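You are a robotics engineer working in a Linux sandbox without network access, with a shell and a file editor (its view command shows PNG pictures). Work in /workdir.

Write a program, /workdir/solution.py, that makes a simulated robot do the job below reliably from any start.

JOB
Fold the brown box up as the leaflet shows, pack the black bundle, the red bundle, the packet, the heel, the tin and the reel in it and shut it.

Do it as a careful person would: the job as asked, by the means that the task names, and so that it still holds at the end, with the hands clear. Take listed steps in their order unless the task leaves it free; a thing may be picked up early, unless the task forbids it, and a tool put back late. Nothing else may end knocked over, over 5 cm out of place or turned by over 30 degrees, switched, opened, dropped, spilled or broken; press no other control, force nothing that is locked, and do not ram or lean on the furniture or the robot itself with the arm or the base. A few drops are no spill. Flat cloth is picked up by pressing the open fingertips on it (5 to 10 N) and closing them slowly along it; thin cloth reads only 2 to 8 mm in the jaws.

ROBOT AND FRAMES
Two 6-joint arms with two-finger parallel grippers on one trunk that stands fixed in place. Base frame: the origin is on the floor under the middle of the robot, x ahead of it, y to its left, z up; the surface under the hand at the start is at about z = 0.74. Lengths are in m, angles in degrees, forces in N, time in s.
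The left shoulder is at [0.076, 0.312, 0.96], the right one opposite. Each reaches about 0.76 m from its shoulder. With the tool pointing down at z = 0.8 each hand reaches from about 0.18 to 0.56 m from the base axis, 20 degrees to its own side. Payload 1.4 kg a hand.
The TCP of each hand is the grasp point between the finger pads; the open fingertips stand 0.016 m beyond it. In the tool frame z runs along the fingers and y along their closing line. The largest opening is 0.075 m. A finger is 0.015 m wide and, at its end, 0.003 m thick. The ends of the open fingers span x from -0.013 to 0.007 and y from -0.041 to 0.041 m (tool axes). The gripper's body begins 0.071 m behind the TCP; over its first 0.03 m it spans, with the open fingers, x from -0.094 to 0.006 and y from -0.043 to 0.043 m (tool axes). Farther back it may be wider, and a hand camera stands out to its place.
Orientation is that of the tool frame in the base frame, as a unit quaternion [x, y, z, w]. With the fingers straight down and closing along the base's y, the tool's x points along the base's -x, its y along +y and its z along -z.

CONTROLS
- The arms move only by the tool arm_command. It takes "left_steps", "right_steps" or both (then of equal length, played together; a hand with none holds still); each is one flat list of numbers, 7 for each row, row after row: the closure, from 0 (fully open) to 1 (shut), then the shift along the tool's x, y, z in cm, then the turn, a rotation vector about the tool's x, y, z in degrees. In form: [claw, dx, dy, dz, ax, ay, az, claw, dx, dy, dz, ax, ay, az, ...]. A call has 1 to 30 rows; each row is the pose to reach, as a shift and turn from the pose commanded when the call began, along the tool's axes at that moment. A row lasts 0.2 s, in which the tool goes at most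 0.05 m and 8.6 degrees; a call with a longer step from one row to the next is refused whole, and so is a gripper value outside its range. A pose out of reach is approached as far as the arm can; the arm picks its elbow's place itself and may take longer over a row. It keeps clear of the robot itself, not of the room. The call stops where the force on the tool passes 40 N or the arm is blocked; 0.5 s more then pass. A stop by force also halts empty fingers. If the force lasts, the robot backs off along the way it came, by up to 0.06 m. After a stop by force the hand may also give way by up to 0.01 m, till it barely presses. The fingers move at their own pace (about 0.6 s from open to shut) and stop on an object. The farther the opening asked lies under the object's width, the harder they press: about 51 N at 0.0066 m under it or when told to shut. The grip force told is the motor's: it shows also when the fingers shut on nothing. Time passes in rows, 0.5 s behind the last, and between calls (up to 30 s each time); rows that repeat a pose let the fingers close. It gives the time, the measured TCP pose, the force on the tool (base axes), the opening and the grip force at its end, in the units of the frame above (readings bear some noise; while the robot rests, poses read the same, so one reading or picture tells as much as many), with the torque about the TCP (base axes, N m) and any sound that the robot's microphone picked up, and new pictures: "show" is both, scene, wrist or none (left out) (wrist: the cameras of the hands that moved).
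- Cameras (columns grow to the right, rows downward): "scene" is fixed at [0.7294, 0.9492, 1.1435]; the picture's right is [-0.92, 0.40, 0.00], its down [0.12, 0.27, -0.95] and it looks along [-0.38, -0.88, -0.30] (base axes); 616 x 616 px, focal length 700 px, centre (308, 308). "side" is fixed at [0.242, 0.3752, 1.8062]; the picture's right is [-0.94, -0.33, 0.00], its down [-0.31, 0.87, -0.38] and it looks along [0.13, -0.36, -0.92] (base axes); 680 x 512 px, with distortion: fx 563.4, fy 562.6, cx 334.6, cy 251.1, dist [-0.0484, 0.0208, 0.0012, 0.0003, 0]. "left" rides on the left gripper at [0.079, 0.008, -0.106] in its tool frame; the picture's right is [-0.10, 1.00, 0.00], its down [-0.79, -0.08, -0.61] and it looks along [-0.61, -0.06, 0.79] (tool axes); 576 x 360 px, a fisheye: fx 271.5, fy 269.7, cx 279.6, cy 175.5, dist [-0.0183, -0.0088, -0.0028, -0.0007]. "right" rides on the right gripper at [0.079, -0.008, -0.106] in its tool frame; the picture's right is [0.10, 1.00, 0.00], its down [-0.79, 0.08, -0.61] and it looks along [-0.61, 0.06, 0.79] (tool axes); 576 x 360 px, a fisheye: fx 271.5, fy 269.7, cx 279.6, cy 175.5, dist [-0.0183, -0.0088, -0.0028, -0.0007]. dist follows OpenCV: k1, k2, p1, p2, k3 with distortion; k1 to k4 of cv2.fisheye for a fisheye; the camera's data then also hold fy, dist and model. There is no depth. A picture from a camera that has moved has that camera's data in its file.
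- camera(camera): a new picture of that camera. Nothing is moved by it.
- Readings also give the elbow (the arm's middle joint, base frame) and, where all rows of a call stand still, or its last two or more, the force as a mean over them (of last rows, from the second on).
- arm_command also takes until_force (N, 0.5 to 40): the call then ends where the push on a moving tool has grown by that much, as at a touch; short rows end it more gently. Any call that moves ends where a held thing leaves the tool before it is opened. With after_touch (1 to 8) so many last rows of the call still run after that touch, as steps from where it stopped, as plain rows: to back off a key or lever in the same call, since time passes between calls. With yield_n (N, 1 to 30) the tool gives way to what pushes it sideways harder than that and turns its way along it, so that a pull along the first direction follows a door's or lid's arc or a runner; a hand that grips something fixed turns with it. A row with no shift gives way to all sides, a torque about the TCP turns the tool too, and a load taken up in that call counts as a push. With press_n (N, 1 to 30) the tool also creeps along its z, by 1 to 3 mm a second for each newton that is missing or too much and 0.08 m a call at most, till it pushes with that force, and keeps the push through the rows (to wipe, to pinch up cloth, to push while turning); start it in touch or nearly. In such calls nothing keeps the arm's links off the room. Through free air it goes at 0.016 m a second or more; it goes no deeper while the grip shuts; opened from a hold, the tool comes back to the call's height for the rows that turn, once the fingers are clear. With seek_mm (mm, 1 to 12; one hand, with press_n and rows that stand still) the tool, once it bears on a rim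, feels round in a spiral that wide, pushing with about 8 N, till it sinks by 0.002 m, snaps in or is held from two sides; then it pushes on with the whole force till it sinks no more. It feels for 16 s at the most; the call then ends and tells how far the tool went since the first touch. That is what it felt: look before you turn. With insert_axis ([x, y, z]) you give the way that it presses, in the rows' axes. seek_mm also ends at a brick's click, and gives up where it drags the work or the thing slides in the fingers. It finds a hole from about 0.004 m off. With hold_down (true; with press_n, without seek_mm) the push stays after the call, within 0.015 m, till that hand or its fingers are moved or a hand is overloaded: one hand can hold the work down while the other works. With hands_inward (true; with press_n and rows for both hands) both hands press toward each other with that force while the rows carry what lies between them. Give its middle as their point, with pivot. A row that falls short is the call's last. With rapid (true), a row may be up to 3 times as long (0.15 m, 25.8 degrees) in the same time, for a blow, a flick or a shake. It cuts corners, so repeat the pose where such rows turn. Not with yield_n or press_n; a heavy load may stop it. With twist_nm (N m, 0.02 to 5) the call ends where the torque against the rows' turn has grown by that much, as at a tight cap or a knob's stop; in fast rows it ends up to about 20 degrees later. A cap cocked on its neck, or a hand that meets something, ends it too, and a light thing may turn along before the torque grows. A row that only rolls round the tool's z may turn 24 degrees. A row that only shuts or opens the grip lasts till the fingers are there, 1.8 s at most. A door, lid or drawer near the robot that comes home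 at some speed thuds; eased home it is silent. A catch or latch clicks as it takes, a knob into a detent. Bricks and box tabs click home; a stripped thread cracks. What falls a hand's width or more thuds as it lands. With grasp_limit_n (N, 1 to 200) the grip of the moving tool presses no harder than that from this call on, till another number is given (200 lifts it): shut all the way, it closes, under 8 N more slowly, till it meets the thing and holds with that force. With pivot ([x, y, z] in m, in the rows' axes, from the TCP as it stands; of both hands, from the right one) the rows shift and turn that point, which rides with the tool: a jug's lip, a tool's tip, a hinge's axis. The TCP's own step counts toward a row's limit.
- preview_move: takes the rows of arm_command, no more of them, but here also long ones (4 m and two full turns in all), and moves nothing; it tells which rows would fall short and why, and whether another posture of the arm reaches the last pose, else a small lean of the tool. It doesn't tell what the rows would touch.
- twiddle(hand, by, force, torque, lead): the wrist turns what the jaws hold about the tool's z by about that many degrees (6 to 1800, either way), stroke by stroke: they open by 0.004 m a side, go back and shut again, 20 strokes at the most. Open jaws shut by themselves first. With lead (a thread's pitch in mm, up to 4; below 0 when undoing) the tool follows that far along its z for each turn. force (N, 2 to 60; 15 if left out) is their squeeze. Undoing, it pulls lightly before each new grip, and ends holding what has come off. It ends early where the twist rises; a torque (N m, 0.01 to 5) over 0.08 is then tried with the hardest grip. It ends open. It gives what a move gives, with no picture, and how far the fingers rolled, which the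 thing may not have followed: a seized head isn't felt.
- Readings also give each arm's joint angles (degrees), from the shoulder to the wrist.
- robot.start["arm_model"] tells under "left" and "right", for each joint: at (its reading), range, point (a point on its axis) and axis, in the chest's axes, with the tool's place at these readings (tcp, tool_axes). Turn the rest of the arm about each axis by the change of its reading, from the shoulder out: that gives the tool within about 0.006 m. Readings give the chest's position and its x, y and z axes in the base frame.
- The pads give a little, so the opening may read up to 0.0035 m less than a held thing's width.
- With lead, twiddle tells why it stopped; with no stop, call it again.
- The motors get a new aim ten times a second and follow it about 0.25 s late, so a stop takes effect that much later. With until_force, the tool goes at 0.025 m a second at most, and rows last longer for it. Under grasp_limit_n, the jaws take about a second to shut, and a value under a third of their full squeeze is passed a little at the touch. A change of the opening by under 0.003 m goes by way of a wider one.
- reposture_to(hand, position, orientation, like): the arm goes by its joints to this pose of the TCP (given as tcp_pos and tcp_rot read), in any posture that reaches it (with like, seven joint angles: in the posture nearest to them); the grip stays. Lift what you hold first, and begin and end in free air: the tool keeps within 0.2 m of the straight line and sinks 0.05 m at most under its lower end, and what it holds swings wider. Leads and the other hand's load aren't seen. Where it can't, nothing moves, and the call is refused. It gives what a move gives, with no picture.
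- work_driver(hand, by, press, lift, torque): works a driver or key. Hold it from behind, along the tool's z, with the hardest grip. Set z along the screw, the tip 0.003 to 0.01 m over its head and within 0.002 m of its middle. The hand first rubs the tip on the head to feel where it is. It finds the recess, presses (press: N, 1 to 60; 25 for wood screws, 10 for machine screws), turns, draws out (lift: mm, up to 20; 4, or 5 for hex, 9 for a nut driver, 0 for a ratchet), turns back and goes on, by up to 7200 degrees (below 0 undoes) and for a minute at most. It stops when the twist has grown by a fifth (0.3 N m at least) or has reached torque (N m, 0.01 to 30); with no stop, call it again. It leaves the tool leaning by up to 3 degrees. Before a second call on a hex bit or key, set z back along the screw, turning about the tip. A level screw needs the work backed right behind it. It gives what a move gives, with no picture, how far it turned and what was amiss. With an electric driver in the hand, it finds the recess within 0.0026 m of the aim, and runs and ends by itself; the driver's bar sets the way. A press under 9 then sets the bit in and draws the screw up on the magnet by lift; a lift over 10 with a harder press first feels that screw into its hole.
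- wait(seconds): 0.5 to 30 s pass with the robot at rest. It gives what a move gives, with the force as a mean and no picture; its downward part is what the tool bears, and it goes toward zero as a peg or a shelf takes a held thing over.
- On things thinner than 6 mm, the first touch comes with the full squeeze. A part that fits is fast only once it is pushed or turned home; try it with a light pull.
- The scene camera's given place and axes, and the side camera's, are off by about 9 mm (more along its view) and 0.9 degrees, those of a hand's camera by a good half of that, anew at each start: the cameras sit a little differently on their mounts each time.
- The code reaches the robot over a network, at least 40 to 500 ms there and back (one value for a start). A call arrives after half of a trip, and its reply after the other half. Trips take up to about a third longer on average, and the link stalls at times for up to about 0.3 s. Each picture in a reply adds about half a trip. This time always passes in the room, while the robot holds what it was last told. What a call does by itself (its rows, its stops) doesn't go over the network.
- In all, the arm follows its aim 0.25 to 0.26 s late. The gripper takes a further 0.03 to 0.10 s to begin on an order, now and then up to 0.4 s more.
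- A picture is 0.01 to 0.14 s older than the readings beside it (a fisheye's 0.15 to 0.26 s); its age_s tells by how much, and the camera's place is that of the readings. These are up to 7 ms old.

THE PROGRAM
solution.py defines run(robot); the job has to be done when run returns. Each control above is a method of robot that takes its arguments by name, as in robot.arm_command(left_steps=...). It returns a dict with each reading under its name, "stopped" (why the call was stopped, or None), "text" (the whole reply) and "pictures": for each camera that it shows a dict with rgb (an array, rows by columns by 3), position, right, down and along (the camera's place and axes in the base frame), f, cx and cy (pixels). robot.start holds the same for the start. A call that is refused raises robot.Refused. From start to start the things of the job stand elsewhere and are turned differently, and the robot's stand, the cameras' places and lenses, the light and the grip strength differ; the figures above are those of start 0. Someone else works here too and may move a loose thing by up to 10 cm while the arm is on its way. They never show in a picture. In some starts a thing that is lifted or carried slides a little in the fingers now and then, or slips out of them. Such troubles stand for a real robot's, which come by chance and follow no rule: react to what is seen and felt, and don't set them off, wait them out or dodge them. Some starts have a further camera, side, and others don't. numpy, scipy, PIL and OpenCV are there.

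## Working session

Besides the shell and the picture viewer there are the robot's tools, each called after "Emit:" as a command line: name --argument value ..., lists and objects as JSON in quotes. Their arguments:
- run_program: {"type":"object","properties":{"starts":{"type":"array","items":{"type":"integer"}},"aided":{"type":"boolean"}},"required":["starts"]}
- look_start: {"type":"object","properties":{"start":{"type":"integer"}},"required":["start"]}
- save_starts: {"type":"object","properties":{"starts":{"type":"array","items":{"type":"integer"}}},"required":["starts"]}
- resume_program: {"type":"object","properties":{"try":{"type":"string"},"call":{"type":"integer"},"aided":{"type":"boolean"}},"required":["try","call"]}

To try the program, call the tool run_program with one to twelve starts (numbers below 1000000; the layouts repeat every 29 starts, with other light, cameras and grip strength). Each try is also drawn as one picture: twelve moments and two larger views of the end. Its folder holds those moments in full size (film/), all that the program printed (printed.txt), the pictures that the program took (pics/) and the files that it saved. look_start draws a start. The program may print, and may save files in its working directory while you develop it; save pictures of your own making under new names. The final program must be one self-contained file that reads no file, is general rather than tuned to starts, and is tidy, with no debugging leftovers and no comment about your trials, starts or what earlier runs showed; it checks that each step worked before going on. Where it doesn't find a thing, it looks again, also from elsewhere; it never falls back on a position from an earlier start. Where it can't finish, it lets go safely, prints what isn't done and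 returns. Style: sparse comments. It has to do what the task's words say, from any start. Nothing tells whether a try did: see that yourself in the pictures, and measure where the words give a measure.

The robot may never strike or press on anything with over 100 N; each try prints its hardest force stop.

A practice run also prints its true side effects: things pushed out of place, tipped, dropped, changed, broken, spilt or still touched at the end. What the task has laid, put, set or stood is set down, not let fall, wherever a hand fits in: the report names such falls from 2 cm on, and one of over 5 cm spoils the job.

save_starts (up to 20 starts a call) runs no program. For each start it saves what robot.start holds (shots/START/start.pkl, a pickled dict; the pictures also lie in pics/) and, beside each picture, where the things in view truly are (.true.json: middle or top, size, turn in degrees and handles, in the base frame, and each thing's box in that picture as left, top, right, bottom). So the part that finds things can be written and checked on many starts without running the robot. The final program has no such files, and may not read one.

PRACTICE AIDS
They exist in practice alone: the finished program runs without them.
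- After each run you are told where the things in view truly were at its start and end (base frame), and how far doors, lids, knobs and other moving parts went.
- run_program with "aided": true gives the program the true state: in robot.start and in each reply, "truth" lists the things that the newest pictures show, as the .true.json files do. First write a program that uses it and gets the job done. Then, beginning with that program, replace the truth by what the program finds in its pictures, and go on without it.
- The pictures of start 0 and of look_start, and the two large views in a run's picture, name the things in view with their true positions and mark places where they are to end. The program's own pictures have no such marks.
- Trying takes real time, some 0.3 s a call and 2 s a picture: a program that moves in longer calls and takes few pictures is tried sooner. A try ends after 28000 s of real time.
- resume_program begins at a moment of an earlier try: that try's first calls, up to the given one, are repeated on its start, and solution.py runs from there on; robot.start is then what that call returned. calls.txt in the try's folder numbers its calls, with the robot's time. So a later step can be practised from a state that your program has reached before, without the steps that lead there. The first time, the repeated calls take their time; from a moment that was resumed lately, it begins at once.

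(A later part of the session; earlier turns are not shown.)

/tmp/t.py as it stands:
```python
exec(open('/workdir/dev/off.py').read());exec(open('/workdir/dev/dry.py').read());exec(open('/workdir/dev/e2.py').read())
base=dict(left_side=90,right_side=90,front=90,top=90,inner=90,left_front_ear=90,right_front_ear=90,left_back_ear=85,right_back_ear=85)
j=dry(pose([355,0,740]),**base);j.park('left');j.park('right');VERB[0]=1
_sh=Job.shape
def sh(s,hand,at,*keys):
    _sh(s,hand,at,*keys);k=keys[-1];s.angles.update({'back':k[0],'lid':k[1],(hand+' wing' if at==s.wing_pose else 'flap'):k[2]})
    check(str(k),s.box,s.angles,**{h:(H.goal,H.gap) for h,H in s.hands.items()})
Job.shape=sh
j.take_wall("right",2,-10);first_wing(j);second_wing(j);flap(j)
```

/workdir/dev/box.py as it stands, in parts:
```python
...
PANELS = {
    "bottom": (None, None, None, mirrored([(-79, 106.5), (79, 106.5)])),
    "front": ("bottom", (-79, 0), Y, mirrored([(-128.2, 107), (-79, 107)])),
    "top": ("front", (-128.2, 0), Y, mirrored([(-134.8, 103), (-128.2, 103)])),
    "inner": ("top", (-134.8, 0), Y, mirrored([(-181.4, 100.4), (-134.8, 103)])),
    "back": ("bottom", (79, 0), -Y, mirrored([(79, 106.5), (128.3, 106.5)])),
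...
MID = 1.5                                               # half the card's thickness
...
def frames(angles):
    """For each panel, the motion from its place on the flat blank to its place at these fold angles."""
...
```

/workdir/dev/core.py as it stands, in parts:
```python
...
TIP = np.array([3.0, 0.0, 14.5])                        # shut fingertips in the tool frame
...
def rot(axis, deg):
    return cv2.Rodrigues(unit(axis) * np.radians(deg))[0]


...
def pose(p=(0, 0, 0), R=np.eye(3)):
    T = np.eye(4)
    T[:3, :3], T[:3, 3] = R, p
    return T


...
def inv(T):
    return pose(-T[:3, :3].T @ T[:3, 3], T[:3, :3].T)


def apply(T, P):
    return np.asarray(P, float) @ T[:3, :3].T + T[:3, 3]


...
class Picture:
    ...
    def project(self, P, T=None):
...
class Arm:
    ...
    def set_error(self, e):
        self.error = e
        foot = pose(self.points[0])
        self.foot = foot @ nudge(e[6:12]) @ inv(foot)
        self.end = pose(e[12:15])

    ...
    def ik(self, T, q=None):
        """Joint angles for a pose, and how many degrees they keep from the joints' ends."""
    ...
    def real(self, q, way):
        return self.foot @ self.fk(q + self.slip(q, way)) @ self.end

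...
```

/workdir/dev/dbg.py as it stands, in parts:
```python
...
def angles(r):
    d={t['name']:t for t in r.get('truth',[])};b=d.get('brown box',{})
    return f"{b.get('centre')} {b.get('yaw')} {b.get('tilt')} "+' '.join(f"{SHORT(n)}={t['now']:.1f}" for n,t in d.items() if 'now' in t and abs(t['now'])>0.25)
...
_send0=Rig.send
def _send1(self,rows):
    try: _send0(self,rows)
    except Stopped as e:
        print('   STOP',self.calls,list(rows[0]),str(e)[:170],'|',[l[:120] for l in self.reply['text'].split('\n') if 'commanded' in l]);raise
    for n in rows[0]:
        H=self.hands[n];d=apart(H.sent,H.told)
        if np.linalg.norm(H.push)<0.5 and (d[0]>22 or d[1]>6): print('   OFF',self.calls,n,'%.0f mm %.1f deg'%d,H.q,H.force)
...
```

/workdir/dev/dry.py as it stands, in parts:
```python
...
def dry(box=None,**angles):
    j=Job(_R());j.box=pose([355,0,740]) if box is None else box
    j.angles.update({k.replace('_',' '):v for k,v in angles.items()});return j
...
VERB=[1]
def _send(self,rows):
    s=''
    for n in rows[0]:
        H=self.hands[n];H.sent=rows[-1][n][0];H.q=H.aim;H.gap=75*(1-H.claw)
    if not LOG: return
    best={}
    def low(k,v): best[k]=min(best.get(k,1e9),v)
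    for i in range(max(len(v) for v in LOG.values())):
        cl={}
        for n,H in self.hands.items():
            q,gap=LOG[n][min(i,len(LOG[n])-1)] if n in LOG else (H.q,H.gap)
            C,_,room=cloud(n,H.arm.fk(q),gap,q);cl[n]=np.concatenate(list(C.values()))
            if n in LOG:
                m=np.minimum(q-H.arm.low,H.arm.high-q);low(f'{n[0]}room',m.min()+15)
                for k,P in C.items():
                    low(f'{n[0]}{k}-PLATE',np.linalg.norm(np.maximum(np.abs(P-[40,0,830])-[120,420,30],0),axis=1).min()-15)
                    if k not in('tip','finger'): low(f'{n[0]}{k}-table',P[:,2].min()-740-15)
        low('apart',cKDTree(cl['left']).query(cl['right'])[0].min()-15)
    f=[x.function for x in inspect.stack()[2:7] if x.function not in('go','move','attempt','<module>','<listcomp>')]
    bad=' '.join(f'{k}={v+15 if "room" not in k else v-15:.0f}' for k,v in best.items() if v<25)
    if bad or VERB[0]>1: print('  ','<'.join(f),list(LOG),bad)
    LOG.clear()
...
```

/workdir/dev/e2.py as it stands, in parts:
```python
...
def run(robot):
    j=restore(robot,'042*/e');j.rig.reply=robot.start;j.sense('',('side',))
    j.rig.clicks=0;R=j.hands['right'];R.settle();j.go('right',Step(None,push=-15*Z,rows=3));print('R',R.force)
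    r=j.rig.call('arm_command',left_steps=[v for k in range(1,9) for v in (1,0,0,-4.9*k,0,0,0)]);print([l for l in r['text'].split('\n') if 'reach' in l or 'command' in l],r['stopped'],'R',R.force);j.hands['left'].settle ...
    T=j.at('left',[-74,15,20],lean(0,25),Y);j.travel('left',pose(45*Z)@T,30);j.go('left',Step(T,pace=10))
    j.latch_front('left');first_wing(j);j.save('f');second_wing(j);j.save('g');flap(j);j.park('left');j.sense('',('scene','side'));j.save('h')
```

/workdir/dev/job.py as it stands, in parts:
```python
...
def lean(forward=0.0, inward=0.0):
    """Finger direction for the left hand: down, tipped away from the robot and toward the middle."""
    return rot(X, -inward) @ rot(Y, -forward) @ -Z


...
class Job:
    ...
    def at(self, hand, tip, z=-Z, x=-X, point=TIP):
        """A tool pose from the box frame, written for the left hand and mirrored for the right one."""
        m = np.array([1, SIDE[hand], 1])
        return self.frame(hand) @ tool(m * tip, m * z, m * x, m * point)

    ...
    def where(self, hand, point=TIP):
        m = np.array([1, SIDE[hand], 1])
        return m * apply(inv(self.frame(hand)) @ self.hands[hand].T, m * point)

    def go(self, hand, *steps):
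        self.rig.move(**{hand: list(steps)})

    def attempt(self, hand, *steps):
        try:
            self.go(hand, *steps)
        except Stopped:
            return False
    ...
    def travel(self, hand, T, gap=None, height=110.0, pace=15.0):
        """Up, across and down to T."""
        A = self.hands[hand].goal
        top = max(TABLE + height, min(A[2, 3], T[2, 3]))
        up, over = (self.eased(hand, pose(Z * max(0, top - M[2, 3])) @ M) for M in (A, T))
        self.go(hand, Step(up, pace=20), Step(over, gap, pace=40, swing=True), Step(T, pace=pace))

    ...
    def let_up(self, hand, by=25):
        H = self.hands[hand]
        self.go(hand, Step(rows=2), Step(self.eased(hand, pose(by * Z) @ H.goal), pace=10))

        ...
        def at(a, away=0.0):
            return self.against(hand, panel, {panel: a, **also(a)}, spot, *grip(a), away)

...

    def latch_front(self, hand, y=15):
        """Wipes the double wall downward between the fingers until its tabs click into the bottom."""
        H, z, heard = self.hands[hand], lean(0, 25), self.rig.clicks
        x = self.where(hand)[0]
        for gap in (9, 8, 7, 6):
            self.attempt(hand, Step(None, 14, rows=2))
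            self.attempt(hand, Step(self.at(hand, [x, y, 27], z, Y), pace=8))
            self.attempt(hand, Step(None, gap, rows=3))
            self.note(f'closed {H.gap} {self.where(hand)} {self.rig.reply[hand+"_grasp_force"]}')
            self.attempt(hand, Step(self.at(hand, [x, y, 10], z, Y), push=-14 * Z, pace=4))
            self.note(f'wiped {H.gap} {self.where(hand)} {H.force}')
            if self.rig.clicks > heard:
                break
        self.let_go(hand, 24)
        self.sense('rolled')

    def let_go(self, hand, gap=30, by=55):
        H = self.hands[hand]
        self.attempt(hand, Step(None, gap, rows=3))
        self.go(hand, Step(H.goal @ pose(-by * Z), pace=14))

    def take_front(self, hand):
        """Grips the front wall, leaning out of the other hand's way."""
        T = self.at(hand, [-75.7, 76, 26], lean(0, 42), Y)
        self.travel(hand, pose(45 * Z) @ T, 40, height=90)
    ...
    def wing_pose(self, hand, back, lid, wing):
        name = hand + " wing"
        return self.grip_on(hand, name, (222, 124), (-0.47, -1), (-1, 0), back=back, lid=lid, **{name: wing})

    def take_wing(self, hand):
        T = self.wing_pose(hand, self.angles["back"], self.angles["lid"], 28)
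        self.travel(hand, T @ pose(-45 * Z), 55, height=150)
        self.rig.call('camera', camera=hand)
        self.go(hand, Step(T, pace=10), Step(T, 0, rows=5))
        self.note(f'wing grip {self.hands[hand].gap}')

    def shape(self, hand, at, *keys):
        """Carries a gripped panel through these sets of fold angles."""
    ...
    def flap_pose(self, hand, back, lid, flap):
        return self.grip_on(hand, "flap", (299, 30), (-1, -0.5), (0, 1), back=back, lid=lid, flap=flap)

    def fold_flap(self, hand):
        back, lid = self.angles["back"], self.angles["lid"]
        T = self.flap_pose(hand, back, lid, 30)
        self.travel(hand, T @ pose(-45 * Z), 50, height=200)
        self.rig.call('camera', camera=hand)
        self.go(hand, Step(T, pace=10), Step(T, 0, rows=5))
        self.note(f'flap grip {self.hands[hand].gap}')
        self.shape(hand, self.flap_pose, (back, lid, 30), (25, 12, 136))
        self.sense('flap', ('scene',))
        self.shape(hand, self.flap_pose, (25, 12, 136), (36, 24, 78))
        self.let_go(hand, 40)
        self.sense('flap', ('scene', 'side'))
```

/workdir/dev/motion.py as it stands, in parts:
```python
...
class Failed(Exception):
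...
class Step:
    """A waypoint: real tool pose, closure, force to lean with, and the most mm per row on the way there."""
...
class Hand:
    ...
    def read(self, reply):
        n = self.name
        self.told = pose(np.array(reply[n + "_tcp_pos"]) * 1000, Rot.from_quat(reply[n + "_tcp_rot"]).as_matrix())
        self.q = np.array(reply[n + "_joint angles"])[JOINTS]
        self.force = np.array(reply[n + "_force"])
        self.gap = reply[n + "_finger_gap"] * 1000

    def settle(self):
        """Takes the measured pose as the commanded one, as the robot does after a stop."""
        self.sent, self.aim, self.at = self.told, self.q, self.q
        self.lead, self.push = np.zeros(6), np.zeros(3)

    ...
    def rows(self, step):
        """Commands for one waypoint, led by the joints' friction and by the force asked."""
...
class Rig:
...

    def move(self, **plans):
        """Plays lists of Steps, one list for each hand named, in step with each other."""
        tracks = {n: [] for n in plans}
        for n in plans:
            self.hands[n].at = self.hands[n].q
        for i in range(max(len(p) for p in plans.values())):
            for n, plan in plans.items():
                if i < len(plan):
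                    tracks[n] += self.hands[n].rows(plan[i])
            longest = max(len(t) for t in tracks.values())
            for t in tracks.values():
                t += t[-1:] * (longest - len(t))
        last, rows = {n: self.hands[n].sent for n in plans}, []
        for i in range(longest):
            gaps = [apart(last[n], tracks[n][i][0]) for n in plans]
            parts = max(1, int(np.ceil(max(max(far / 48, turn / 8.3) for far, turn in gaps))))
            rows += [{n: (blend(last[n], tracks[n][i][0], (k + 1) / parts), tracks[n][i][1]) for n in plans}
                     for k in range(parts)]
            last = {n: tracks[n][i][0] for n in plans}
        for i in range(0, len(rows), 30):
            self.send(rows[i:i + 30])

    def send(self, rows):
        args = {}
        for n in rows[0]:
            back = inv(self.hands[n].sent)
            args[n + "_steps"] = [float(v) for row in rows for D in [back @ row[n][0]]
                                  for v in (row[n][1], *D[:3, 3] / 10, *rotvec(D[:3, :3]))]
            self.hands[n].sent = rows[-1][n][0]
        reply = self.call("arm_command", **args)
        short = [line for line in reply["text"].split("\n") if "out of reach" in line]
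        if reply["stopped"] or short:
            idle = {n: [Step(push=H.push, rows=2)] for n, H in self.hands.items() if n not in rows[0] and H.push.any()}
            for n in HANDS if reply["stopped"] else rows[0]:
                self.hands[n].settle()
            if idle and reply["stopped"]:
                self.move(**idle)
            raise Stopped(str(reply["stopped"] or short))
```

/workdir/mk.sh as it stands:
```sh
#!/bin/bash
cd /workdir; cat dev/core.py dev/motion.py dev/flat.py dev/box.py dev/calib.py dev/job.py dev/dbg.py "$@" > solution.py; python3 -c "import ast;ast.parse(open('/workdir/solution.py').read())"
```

View /tmp/a.png

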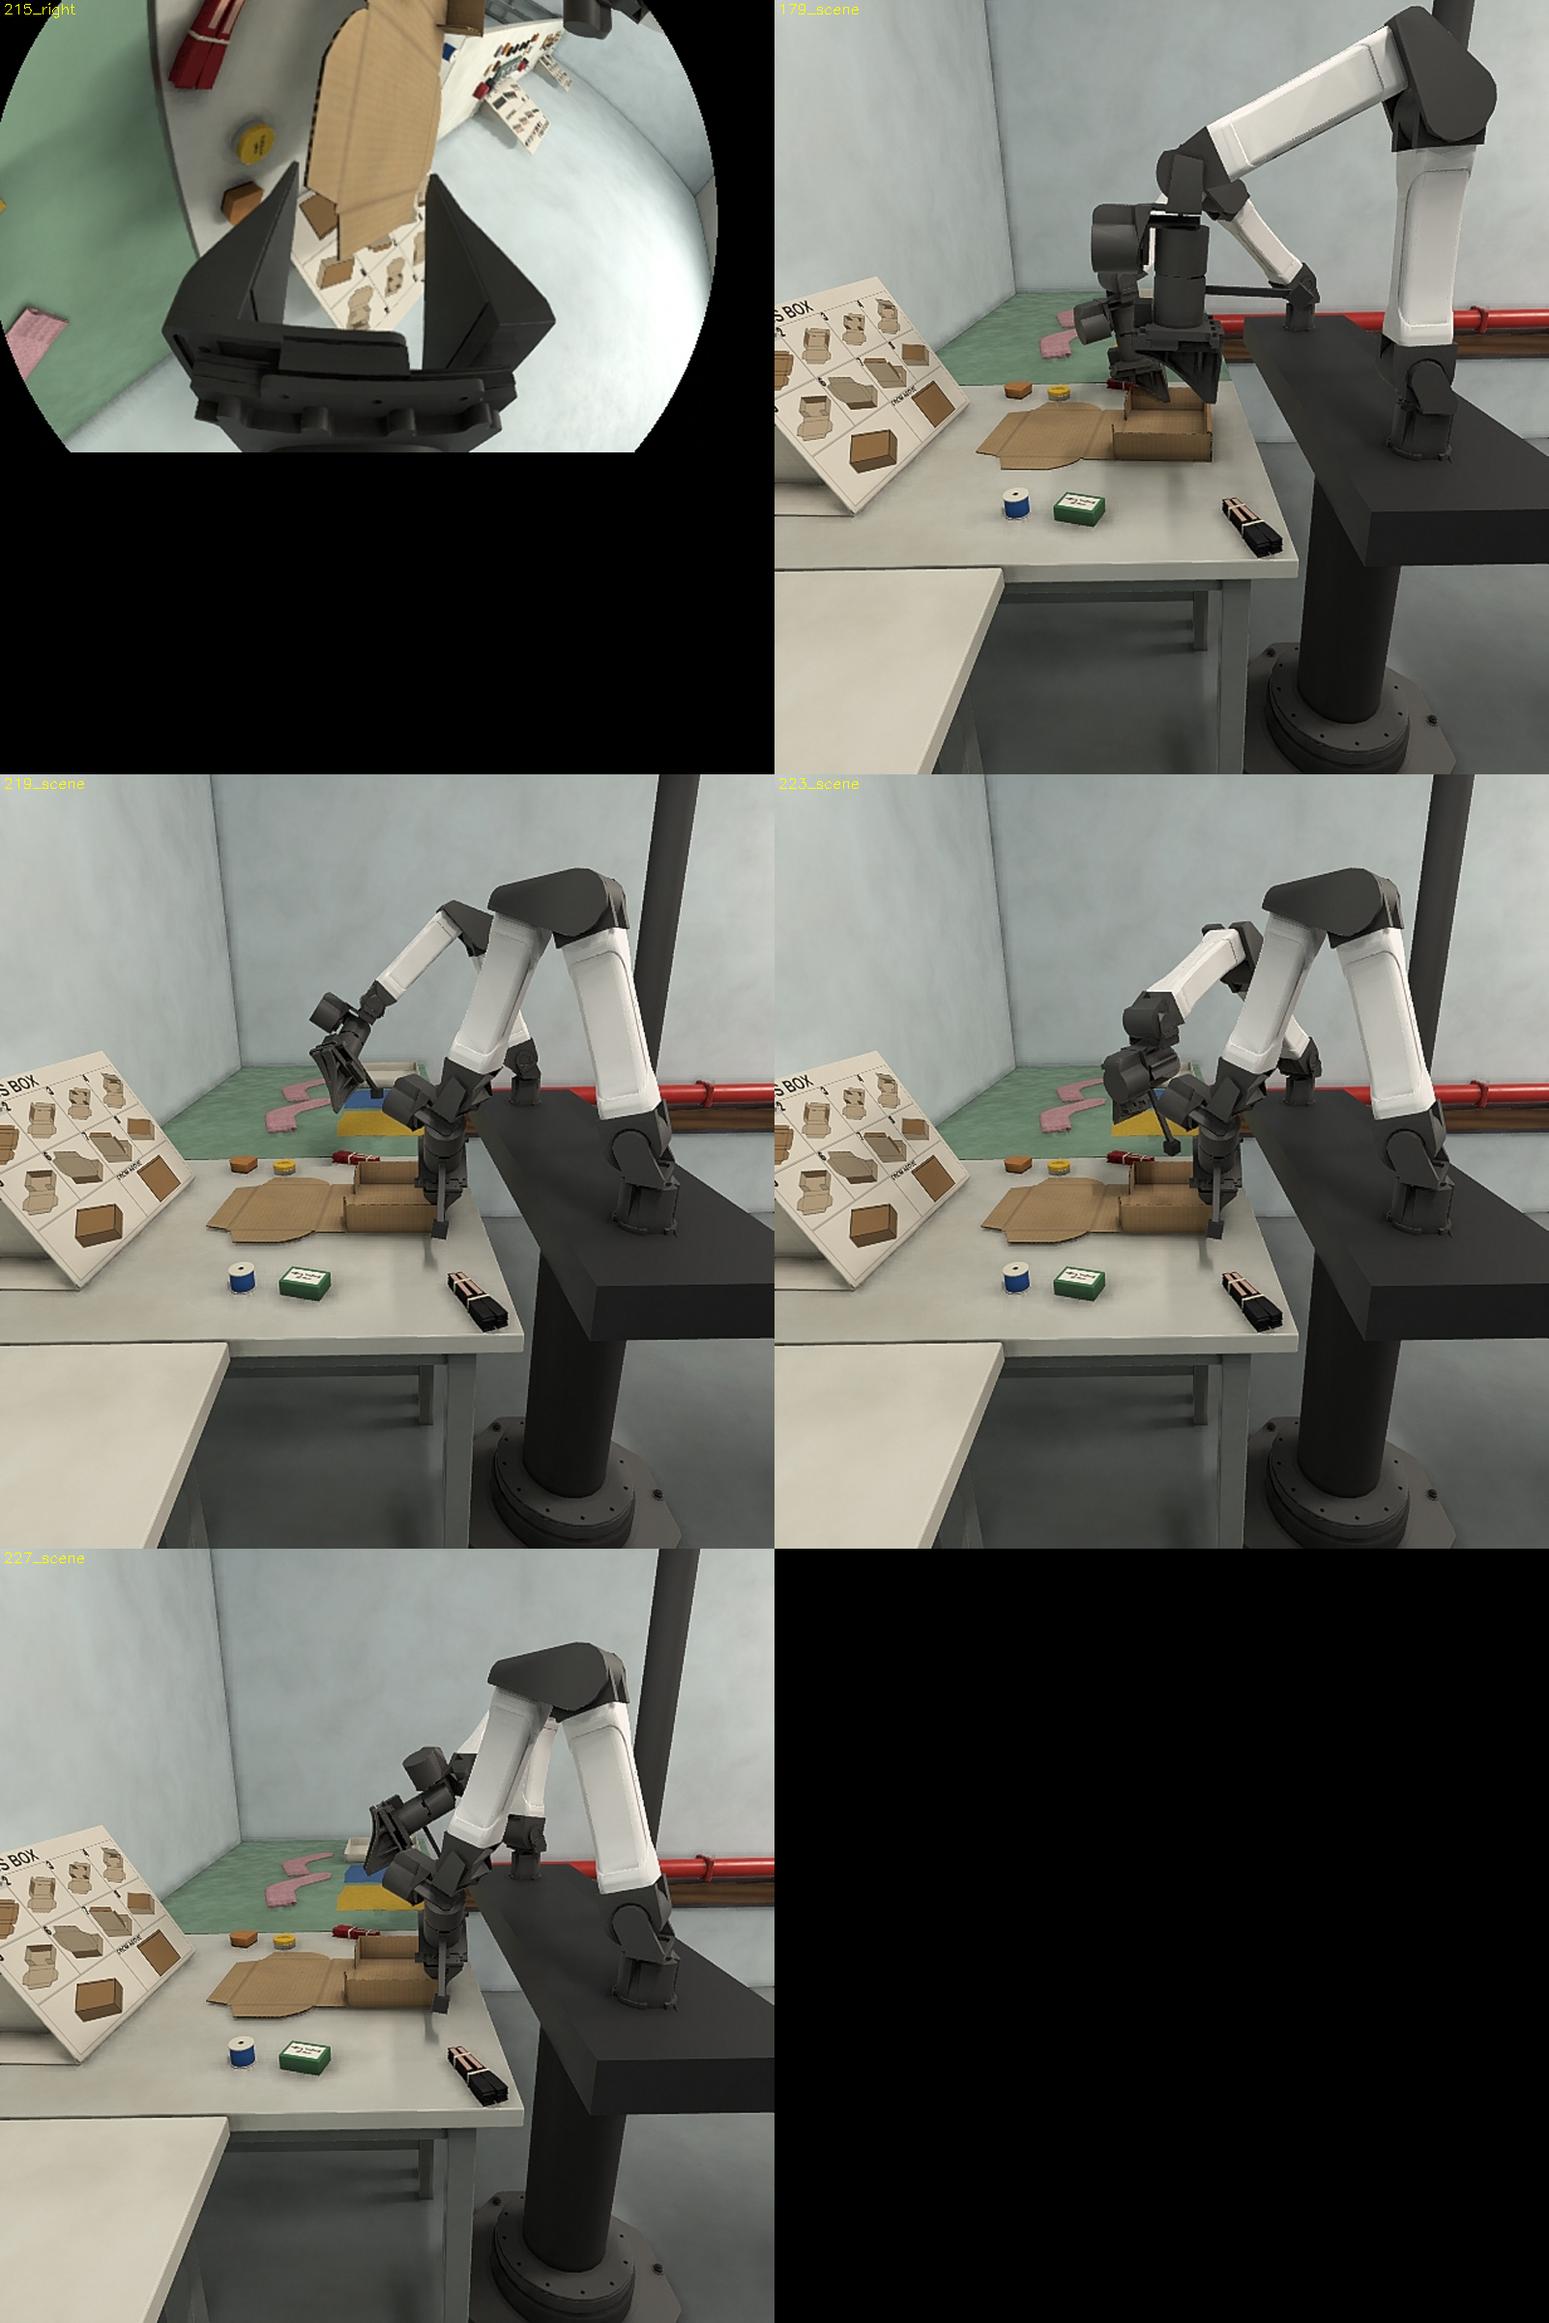

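```bash
cd /workdir && cat runs/047_start10/pics/215_right.json; sed -n 30,36p runs/047_start10/calls.txt; tail -25 runs/047_start10/calls.txt | head -5; ls runs/047_start10
```

```text
{"position": [0.3306, -0.3702, 0.9729], "right": [-0.1965, 0.6073, 0.7698], "down": [0.5813, -0.5601, 0.5903], "along": [0.7896, 0.5634, -0.2429], "f": 271.5, "cx": 279.6, "cy": 175.5, "fy": 269.7, "dist": [-0.0183, -0.0088, -0.0028, -0.0007], "model": "fisheye", "age_s": 0.184}30 53.5 s arm_command
31 55.3 s arm_command
32 58.4 s arm_command
33 58.4 s camera
34 61.9 s arm_command
35 62.0 s camera
36 63.5 s arm_command
172 324.6 s camera
173 327.3 s arm_command
174 330.9 s arm_command
175 331.0 s camera
176 334.3 s arm_command
calls.txt
f.pkl
film
film.png
pics
printed.txt
solution.py
```

```bash
cd /workdir && cat >> dev/off.py <<'E'
from PIL import Image
def load_pic(path):
    f=glob.glob(f'/workdir/runs/{path}.png')[0];d=json.load(open(f[:-4]+'.json'));d['rgb']=np.array(Image.open(f).convert('RGB'));return Picture(d)
def overlay(pic,C,angles,k=2,col=(255,0,0),im=None):
    im=cv2.resize(pic.rgb,None,fx=k,fy=k,interpolation=cv2.INTER_CUBIC) if im is None else im
    for n,F in frames(angles).items():
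        O=np.array(PANELS[n][3],float);O=np.concatenate([np.linspace(a,b,12) for a,b in zip(O,np.roll(O,-1,0))])
        u=(pic.project(apply(F,np.c_[O,O[:,0]*0+MID]),C)+.5)*k-.5;cv2.polylines(im,[np.int32(u*16)],True,col,1,cv2.LINE_AA,4)
    return im
E
cat > /tmp/u.py <<'E'
exec(open('/workdir/dev/off.py').read())
B0,c=pickle.load(open('/workdir/dev/cal_10.pkl','rb'));H=HH['right'];m0=H.mount.copy();H.mount=c['right'][0];H.arm.set_error(c['right'][1])
p=load_pic('047*/pics/215_right');q,_=H.arm.ik(p.T@inv(m0),np.array([-20,29,93,60,33,-15.]));print(q)
C=H.arm.real(q,0)@H.mount
B=pose([348,-41,780],rot(Z,-30)@rot(Y,-27))@pose(-1.5*Z)
A={'left side':90,'right side':90,'front':90,'top':90,'inner':90,'left back ear':79,'right back ear':87,'left front ear':90,'right front ear':90}
im=overlay(p,inv(B)@C,A)
T=H.arm.real(q,0);print('tip in box',apply(inv(B)@T,TIP),'tcp after',apply(inv(B)@T,[0,0,45]),apply(inv(B)@T,TIP+[0,0,45]))
Image.fromarray(im).save('/tmp/a.png')
E
python3 /tmp/u.py
```

```text
[-19.6  30.7  89.4  61.3  33.6 -18.5]
tip in box [ 245.3 -161.7   40.1] tcp after [ 236.1 -136.    26.1] [ 227.7 -125.5   20. ]
```

View /tmp/a.png

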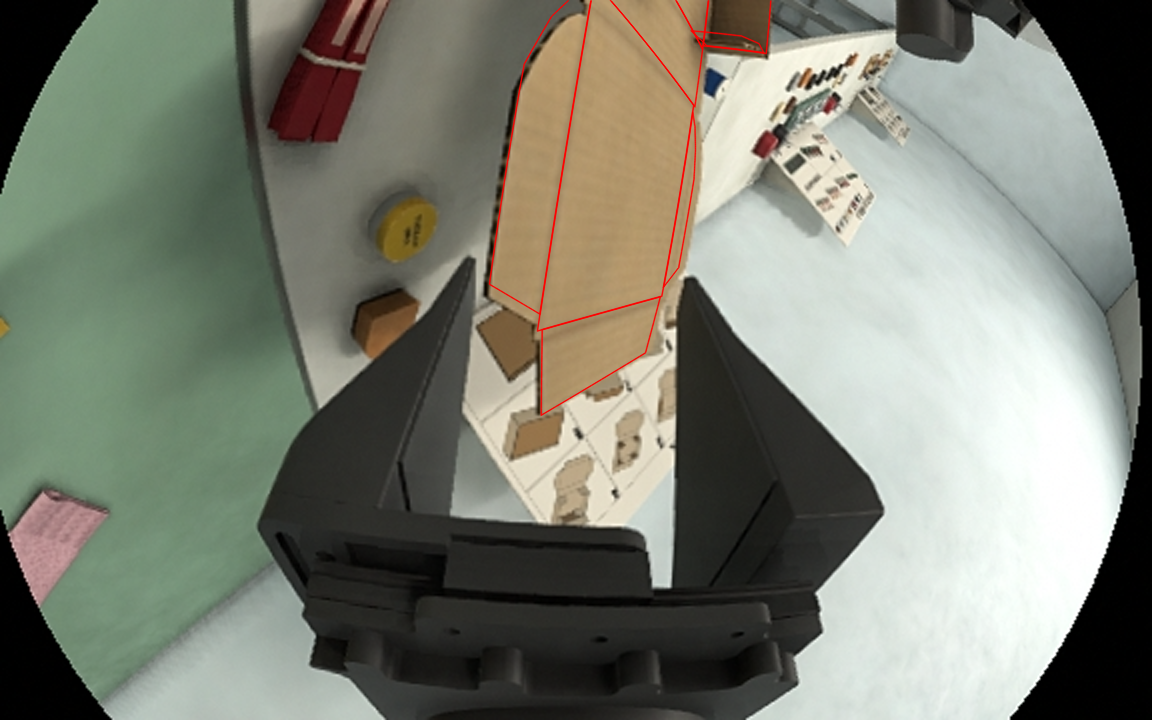

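```bash
cd /workdir && python3 - <<'E'
s=open('dev/job.py').read()
a=s.index("    def latch_front(self");b=s.index("    def let_go(self")
s=s[:a]+'''    def latch_front(self, hand, y=15):
        """Squeezes the double wall low down, then presses its top until the tabs click into the bottom."""
        H, z = self.hands[hand], lean(0, 25)
        for attempt in range(3):
            if attempt:
                self.travel(hand, self.at(hand, [-75, y, 66], z, Y), 26, height=70)
                self.go(hand, Step(self.at(hand, [-75, y, 12], z, Y), pace=10))
            self.attempt(hand, Step(None, 3, rows=3))
            self.note(f'closed {H.gap} {self.where(hand)} {H.force}')
            x = self.where(hand)[0] + 2.5
            self.attempt(hand, Step(None, 11, rows=2), Step(None, 24, rows=2))
            self.go(hand, Step(self.at(hand, [x, y, 66], z, Y), pace=12), Step(None, 0, rows=2))
            self.note('open')
            for force in (3, 10, 18):
                if not self.rig.clicks:
                    self.attempt(hand, Step(self.at(hand, [x, y, 52], z, Y), push=-force * Z, pace=5, rows=2))
                    self.note(f'top {force} {self.where(hand)} {H.force}')
            self.let_up(hand, 30)
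            self.sense('rolled')
            if self.rig.clicks:
                return
        raise Failed("the front wall's tabs did not click")

'''+s[b:]
s=s.replace('''        T = self.wing_pose(hand, self.angles["back"], self.angles["lid"], 28)
        self.travel(hand, T @ pose(-45 * Z), 55, height=150)
''','''        T, flat = (self.wing_pose(hand, self.angles["back"], self.angles["lid"], a) for a in (28, 0))
        self.travel(hand, pose(-45 * flat[:3, 2]) @ T, 70, height=150)
''').replace('''        self.travel(hand, T @ pose(-45 * Z), 50, height=200)
''','''        self.travel(hand, pose(-40 * self.flap_pose(hand, back, lid, 0)[:3, 2]) @ T, 70, height=200)
''').replace('''        self.go(hand, Step(T, pace=10), Step(T, 0, rows=5))
        self.note(f'wing grip {self.hands[hand].gap}')
''','''        self.go(hand, Step(T, pace=10), Step(T, 0, rows=5))
        self.note(f'wing grip {self.hands[hand].gap}')
        assert self.hands[hand].gap>1
''')
open('dev/job.py','w').write(s)
s=open('dev/motion.py').read()
s=s.replace('''            self.send(rows[i:i + 30])
''','''            self.send(rows[i:i + 30])
        for _ in range(3):
            before = [self.hands[n].q for n in plans]
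            if not any(np.abs(H.q - H.aim).max() > 4 and not H.push.any() for H in map(self.hands.get, plans)):
                break
            self.send(rows[-1:] * 2)
            if max(np.abs(self.hands[n].q - q).max() for n, q in zip(plans, before)) < 1:
                break
''')
open('dev/motion.py','w').write(s)
s=open('dev/e2.py').read()
a=s.index("    j.rig.clicks=0;");b=s.index("    T=j.at('left',[-74")
s=s[:a]+"    R=j.hands['right'];R.settle();j.go('right',Step(None,push=-15*Z,rows=3))\n"+s[b:].replace("[-74,15,20]","[-74,15,12]").replace("pose(45*Z)","pose(55*Z)")
open('dev/e2.py','w').write(s)
E
./mk.sh dev/e2.py; python3 /tmp/t.py 2>&1| tail -3
```

```text
  File "<string>", line 912, in start_back
  File "<string>", line 889, in take_wing
AssertionError
```

Emit:
resume_program --try "runs/042_start10" --call 142 --aided true

```text
start 10: the program crashed; ended at 333 s after 34 calls; force stops 1, the hardest at 40 N; side effects: fb box right side is still touched; picture: runs/048_start10/film.png
truly, at the start (base frame, m): brown box middle [0.392, 0.04, 0.741], turned -90.0 degrees; black bundle middle [0.257, 0.29, 0.75], turned 21.0 degrees; brown box inside top [0.393, 0.04, 0.743], turned -90.0 degrees; red bundle middle [0.434, -0.251, 0.75], turned -116.0 degrees; packet middle [0.478, 0.25, 0.751], turned 163.0 degrees; heel middle [0.68, -0.226, 0.751], turned 73.0 degrees; tin middle [0.585, -0.205, 0.75], turned -2.0 degrees; reel middle [0.565, 0.24, 0.755], turned 147.0 degrees; yellow duster middle [0.373, -0.577, 0.74]; pink sock middle [0.64, -0.682, 0.743]; brown box left front ear middle [0.287, 0.172, 0.741], turned to -0.0 degrees (shut 90.0, open 0.0); brown box left side middle [0.392, 0.171, 0.741], turned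 to 0.0 degrees (shut 90.0, open 0.0)
truly, at the end (base frame, m): brown box middle [0.36, -0.012, 0.741], turned -94.0 degrees; black bundle middle [0.257, 0.29, 0.75], turned 21.0 degrees; brown box inside top [0.362, -0.012, 0.743], turned -94.0 degrees; red bundle middle [0.434, -0.251, 0.75], turned -116.0 degrees; packet middle [0.478, 0.25, 0.751], turned 163.0 degrees; heel middle [0.68, -0.226, 0.751], turned 73.0 degrees; tin middle [0.585, -0.205, 0.75], turned -2.0 degrees; reel middle [0.565, 0.24, 0.755], turned 147.0 degrees; brown box right side middle [0.353, -0.118, 0.766], turned to 91.5 degrees (shut 90.0, open 0.0); brown box inner wall middle [0.265, -0.006, 0.79], turned to 61.7 degrees (shut 90.0, open 0.0); brown box wall top middle [0.244, -0.005, 0.776], turned to 53.3 degrees (shut 90.0, open 0.0); brown box right back ear middle [0.432, -0.095, 0.765], turned to 86.9 degrees (shut 90.0, open 0.0); brown box front wall middle [0.262, -0.006, 0.757], turned to 39.3 degrees (shut 90.0, open 0.0); brown box right front ear middle [0.279, -0.084, 0.765], turned to 88.1 degrees (shut 90.0, open 0.0); brown box left front ear middle [0.286, 0.075, 0.771], turned to 82.9 degrees (shut 90.0, open 0.0); brown box left side middle [0.367, 0.098, 0.766], turned to 80.5 degrees (shut 90.0, open 0.0)
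truly, parts that move: brown box left front ear turns from 90 (shut) to 0 (open) degrees: -0 at the start, -0 to 82.9 on the way, 82.9 at the end; brown box left side turns from 90 (shut) to 0 (open) degrees: 0 at the start, 0 to 91.6 on the way, 80.5 at the end; brown box right side turns from 90 (shut) to 0 (open) degrees: 91.2 at the start, 91.2 to 91.6 on the way, 91.5 at the end; brown box right back ear turns from 90 (shut) to 0 (open) degrees: 87 at the start, 86.9 to 87 on the way, 86.9 at the end; brown box inner wall turns from 90 (shut) to 0 (open) degrees: 107.3 at the start, 56.9 to 110.4 on the way, 61.7 at the end; brown box wall top turns from 90 (shut) to 0 (open) degrees: 70 at the start, 52.1 to 70 on the way, 53.3 at the end; brown box front wall turns from 90 (shut) to 0 (open) degrees: 89.7 at the start, 26.4 to 90 on the way, 39.3 at the end; brown box back wall turns from 90 (shut) to 0 (open) degrees: 0.3 at the start, 0.3 to 0.4 on the way, 0.4 at the end
ll=68.3 walltop=57.3 fwall=38.8 Rbear=87.0 Lside=90.1 bwall=0.4 Lbear=78.6
#163 top 10 [-80.2  18.7  52.3] [-0.9  2.9 12.8] [0.36, -0.012, 0.741] -94.0 0 Rside=91.5 innerwall=68.4 walltop=57.3 fwall=38.7 Rbear=87.0 Lside=90.1 bwall=0.4 Lbear=78.6
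#164 top 18 [-83.5  21.1  49.8] [-0.1  2.3 23. ] [0.36, -0.012, 0.741] -94.0 0 Rside=91.5 innerwall=68.5 walltop=57.3 fwall=38.4 Rbear=87.0 Lside=90.2 bwall=0.4 Lbear=78.6
#165 rolled [0.36, -0.012, 0.741] -94.0 0 Rside=91.5 innerwall=61.6 walltop=53.2 Rbear=87.0 fwall=39.9 Lside=80.8 bwall=0.4 Lbear=78.6
   OFF 167 left 41 mm 2.1 deg [ 49.9  23.7 119.1  16.4  71.5 -41.5] [-3.8  8.4 29.5]
   OFF 168 left 41 mm 2.2 deg [ 49.8  23.7 119.1  16.4  71.3 -41.4] [-3.2  9.  28.9]
   STOP 170 ['left'] stopped in row 2 (left hand): the force on the tool passed its limit at 40 N (the readings are from after the stop); the commanded pose is now the measured one | []
#170 closed 13.799999999999999 [-82.1  12.9  48.2] [0.1 0.9 3.3] [0.36, -0.012, 0.741] -94.0 0 Rside=91.6 innerwall=63.8 fwall=26.5 walltop=66.4 Rbear=87.0 Lside=91.6 bwall=0.4 Lbear=78.6
#172 open [0.36, -0.012, 0.741] -94.0 0 Rside=91.5 innerwall=61.7 walltop=53.3 fwall=39.1 Rbear=86.9 Lside=80.2 bwall=0.4 Lbear=78.6
#173 top 3 [-79.6  16.6  53.4] [-1.   1.3  6.5] [0.36, -0.012, 0.741] -94.0 0 Rside=91.5 innerwall=68.2 walltop=57.4 fwall=38.7 Rbear=86.9 Lside=89.5 bwall=0.4 Lbear=78.6
#174 top 10 [-80.9  17.3  52.1] [-0.4  1.  16.3] [0.36, -0.012, 0.741] -94.0 0 Rside=91.5 innerwall=68.3 walltop=57.4 fwall=38.6 Rbear=86.9 Lside=89.5 bwall=0.4 Lbear=78.6
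#175 top 18 [-84.5  19.3  49.8] [-0.3  1.3 22.9] [0.36, -0.012, 0.741] -94.0 0 Rside=91.5 innerwall=68.4 walltop=57.4 fwall=38.5 Rbear=86.9 Lside=89.6 bwall=0.4 Lbear=78.6
#176 rolled [0.36, -0.012, 0.741] -94.0 0 Rside=91.5 innerwall=61.7 walltop=53.3 Rbear=86.9 fwall=39.3 Lside=80.5 bwall=0.4 Lbear=78.6
Traceback (most recent call last):
  File "solution.py", line 1037, in run
    j.latch_front('left');first_wing(j);j.save('f');second_wing(j);j.save('g');flap(j);j.park('left');j.sense('',('scene','side'));j.save('h')
    ~~~~~~~~~~~~~^^^^^^^^
  File "solution.py", line 865, in latch_front
    raise Failed("the front wall's tabs did not click")
<run_path>.Failed: the front wall's tabs did not click
```

```bash
cd /workdir && cat > last.sh <<'E'
#!/bin/bash
cd /workdir; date; d=$(ls -d runs/* | tail -1); echo $d; sed 's/np.float64//g; s/\(\.[0-9]\)[0-9]\{6,\}/\1/g' $d/printed.txt | grep -v '^ *[~^]*$' | grep -v '^  File\|^    [a-z~]' | sed "s/${2:-zzzz}//g" | head -${1:-90} | cut -c1-200
E
./last.sh 90 ' \(innerwall\|fwall\|[LR]side\|[LR]bear\|[LR]fear\)=[0-9.]*'
```

```text
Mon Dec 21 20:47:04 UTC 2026
runs/048_start10
restore mismatch left [-1.8 -3.8  3.8 -3.6 -5.  -0.3] ((7.3), (6.2))
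#143  [0.36, -0.011, 0.741] -94.0 0 walltop=70.0 bwall=0.3
#147 closed 8.9 [-75.7  14.4  10.6] [ 1.  -1.8  0.2] [0.36, -0.012, 0.741] -94.0 0 walltop=69.7 bwall=0.3
#149 open [0.36, -0.011, 0.741] -94.0 0 walltop=52.1 bwall=0.4
#150 top 3 [-73.7  18.3  53.1] [-1.   1.2  7. ] [0.36, -0.011, 0.741] -94.0 0 walltop=55.6 bwall=0.4
#151 top 10 [-73.8  18.4  52.2] [-0.8  2.6 12.4] [0.36, -0.011, 0.741] -94.0 0 walltop=55.6 bwall=0.4
#152 top 18 [-77.3  20.5  49.7] [ 0.1  0.8 23. ] [0.36, -0.012, 0.741] -94.0 0 walltop=55.6 bwall=0.4
#153 rolled [0.36, -0.012, 0.741] -94.0 0 walltop=52.6 bwall=0.4
   OFF 155 left 43 mm 1.0 deg [ 49.4  23.5 118.5  17.7  70.7 -41.8] [-2.8 10.8 32.3]
   OFF 156 left 43 mm 1.2 deg [ 49.4  23.5 118.7  17.5  70.6 -41.6] [-2.1  9.4 31.1]
   OFF 157 left 41 mm 4.7 deg [ 49.5  23.7 119.1  16.9  70.1 -40.9] [-4.2  9.6 29.9]
   OFF 158 left 41 mm 4.7 deg [ 49.5  23.7 119.1  16.9  70.1 -40.9] [-4.7  9.9 29.7]
#158 closed 7.5 [-80.4  14.7  45.7] [-4.7  9.9 29.7] [0.36, -0.012, 0.741] -94.0 0 walltop=69.6 bwall=0.4
   OFF 159 left 42 mm 3.4 deg [ 49.6  23.7 119.1  15.8  71.2 -41.6] [-3.4  9.3 29.9]
   OFF 160 left 42 mm 3.4 deg [ 49.6  23.7 119.1  15.8  71.2 -41.6] [-4.   9.5 29.5]
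#161 open [0.36, -0.012, 0.741] -94.0 0 walltop=53.2 bwall=0.4
#162 top 3 [-79.5  19.   53.3] [0.6 2.2 6.9] [0.36, -0.012, 0.741] -94.0 0 walltop=57.3 bwall=0.4
#163 top 10 [-80.2  18.7  52.3] [-0.9  2.9 12.8] [0.36, -0.012, 0.741] -94.0 0 walltop=57.3 bwall=0.4
#164 top 18 [-83.5  21.1  49.8] [-0.1  2.3 23. ] [0.36, -0.012, 0.741] -94.0 0 walltop=57.3 bwall=0.4
#165 rolled [0.36, -0.012, 0.741] -94.0 0 walltop=53.2 bwall=0.4
   OFF 167 left 41 mm 2.1 deg [ 49.9  23.7 119.1  16.4  71.5 -41.5] [-3.8  8.4 29.5]
   OFF 168 left 41 mm 2.2 deg [ 49.8  23.7 119.1  16.4  71.3 -41.4] [-3.2  9.  28.9]
   STOP 170 ['left'] stopped in row 2 (left hand): the force on the tool passed its limit at 40 N (the readings are from after the stop); the commanded pose is now the measured one | []
#170 closed 13.7 [-82.1  12.9  48.2] [0.1 0.9 3.3] [0.36, -0.012, 0.741] -94.0 0 walltop=66.4 bwall=0.4
#172 open [0.36, -0.012, 0.741] -94.0 0 walltop=53.3 bwall=0.4
#173 top 3 [-79.6  16.6  53.4] [-1.   1.3  6.5] [0.36, -0.012, 0.741] -94.0 0 walltop=57.4 bwall=0.4
#174 top 10 [-80.9  17.3  52.1] [-0.4  1.  16.3] [0.36, -0.012, 0.741] -94.0 0 walltop=57.4 bwall=0.4
#175 top 18 [-84.5  19.3  49.8] [-0.3  1.3 22.9] [0.36, -0.012, 0.741] -94.0 0 walltop=57.4 bwall=0.4
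#176 rolled [0.36, -0.012, 0.741] -94.0 0 walltop=53.3 bwall=0.4
Traceback (most recent call last):
<run_path>.Failed: the front wall's tabs did not click
```

```bash
cd /workdir && python3 - <<'E'
s=open('dev/motion.py').read()
s=s.replace("def move(self, **plans):","def move(self, squeeze=None, **plans):").replace("            self.send(rows[i:i + 30])\n","            self.send(rows[i:i + 30], squeeze)\n")
s=s.replace("""    def send(self, rows):
        args = {}
""","""    def send(self, rows, squeeze=None):
        args = {} if squeeze is None else {"grasp_limit_n": squeeze}
""")
open('dev/motion.py','w').write(s)
s=open('dev/dbg.py').read()
s=s.replace("def _send1(self,rows):","def _send1(self,rows,*a):").replace("_send0(self,rows)","_send0(self,rows,*a)")
open('dev/dbg.py','w').write(s)
s=open('dev/dry.py').read()
s=s.replace("def _send(self,rows):","def _send(self,rows,*a):").replace("H.gap=75*(1-H.claw)","H.gap=max(2,75*(1-H.claw))")
open('dev/dry.py','w').write(s)
s=open('dev/job.py').read()
s=s.replace("""    def go(self, hand, *steps):
        self.rig.move(**{hand: list(steps)})

    def attempt(self, hand, *steps):
        try:
            self.go(hand, *steps)
""","""    def go(self, hand, *steps, squeeze=None):
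        self.rig.move(squeeze, **{hand: list(steps)})

    def attempt(self, hand, *steps, squeeze=None):
        try:
            self.go(hand, *steps, squeeze=squeeze)
""")
a=s.index("    def latch_front(self");b=s.index("    def let_go(self")
s=s[:a]+'''    def latch_front(self, hand, y=15):
        """Squeezes the double wall and eases the grip while bearing down, so that the tabs sink into the bottom."""
        H, z = self.hands[hand], lean(0, 25)
        for attempt in range(3):
            self.attempt(hand, Step(None, 0, rows=3), squeeze=200)
            self.note(f'closed {H.gap} {self.where(hand)} {H.force}')
            x = self.where(hand)[0] + 2.5
            for squeeze, force in ((16, 12), (12, 12), (9, 10), (6, 4), (3, 0)):
                self.attempt(hand, Step(None, 0, push=-force * Z, rows=4), squeeze=squeeze)
                self.note(f'eased {squeeze} gap {H.gap:.1f} {self.where(hand)} {H.force} {self.rig.reply[hand+"_grasp_force"]}')
                if H.gap > 11.5:
                    break
            else:
                break
        self.attempt(hand, Step(None, 24, rows=2), squeeze=200)
        self.go(hand, Step(self.at(hand, [x, y, 66], z, Y), pace=12), Step(None, 0, rows=2))
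        self.note('open')
        for force in (3, 10, 18):
            if not self.rig.clicks:
                self.attempt(hand, Step(self.at(hand, [x, y, 52], z, Y), push=-force * Z, pace=5, rows=2))
                self.note(f'top {force} {self.where(hand)} {H.force}')
        self.let_up(hand, 30)
        self.sense('rolled')
        if not self.rig.clicks:
            raise Failed("the front wall's tabs did not click")

'''+s[b:]
open('dev/job.py','w').write(s)
s=open('dev/e2.py').read()
s=s.replace("[-74,15,12]","[-74,15,15]")
open('dev/e2.py','w').write(s)
E
./mk.sh dev/e2.py; python3 /tmp/t.py 2>&1| tail -3
```

```text
(48, 36, 78) | L room 38 tip-Lwing -1 finger-Lwing -1 | R room 29 tip-front -1 tip-top -1 tip-inner -1 tip-Rfear -1 finger-front 1 finger-top -1 finger-inner 1 finger-Rside 1 finger-Rfear -1 | apart 153
(25, 12, 136) | L room 14 tip-flap -1 finger-flap 0 | R room 29 tip-front -1 tip-top -1 tip-inner -1 tip-Rfear -1 finger-front 1 finger-top -1 finger-inner 1 finger-Rside 1 finger-Rfear -1 | apart 113
(36, 24, 78) | L room 50 tip-flap -1 finger-flap 0 | R room 29 tip-front -1 tip-top -1 tip-inner -1 tip-Rfear -1 finger-front 1 finger-top -1 finger-inner 1 finger-Rside 1 finger-Rfear -1 | apart 95
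```

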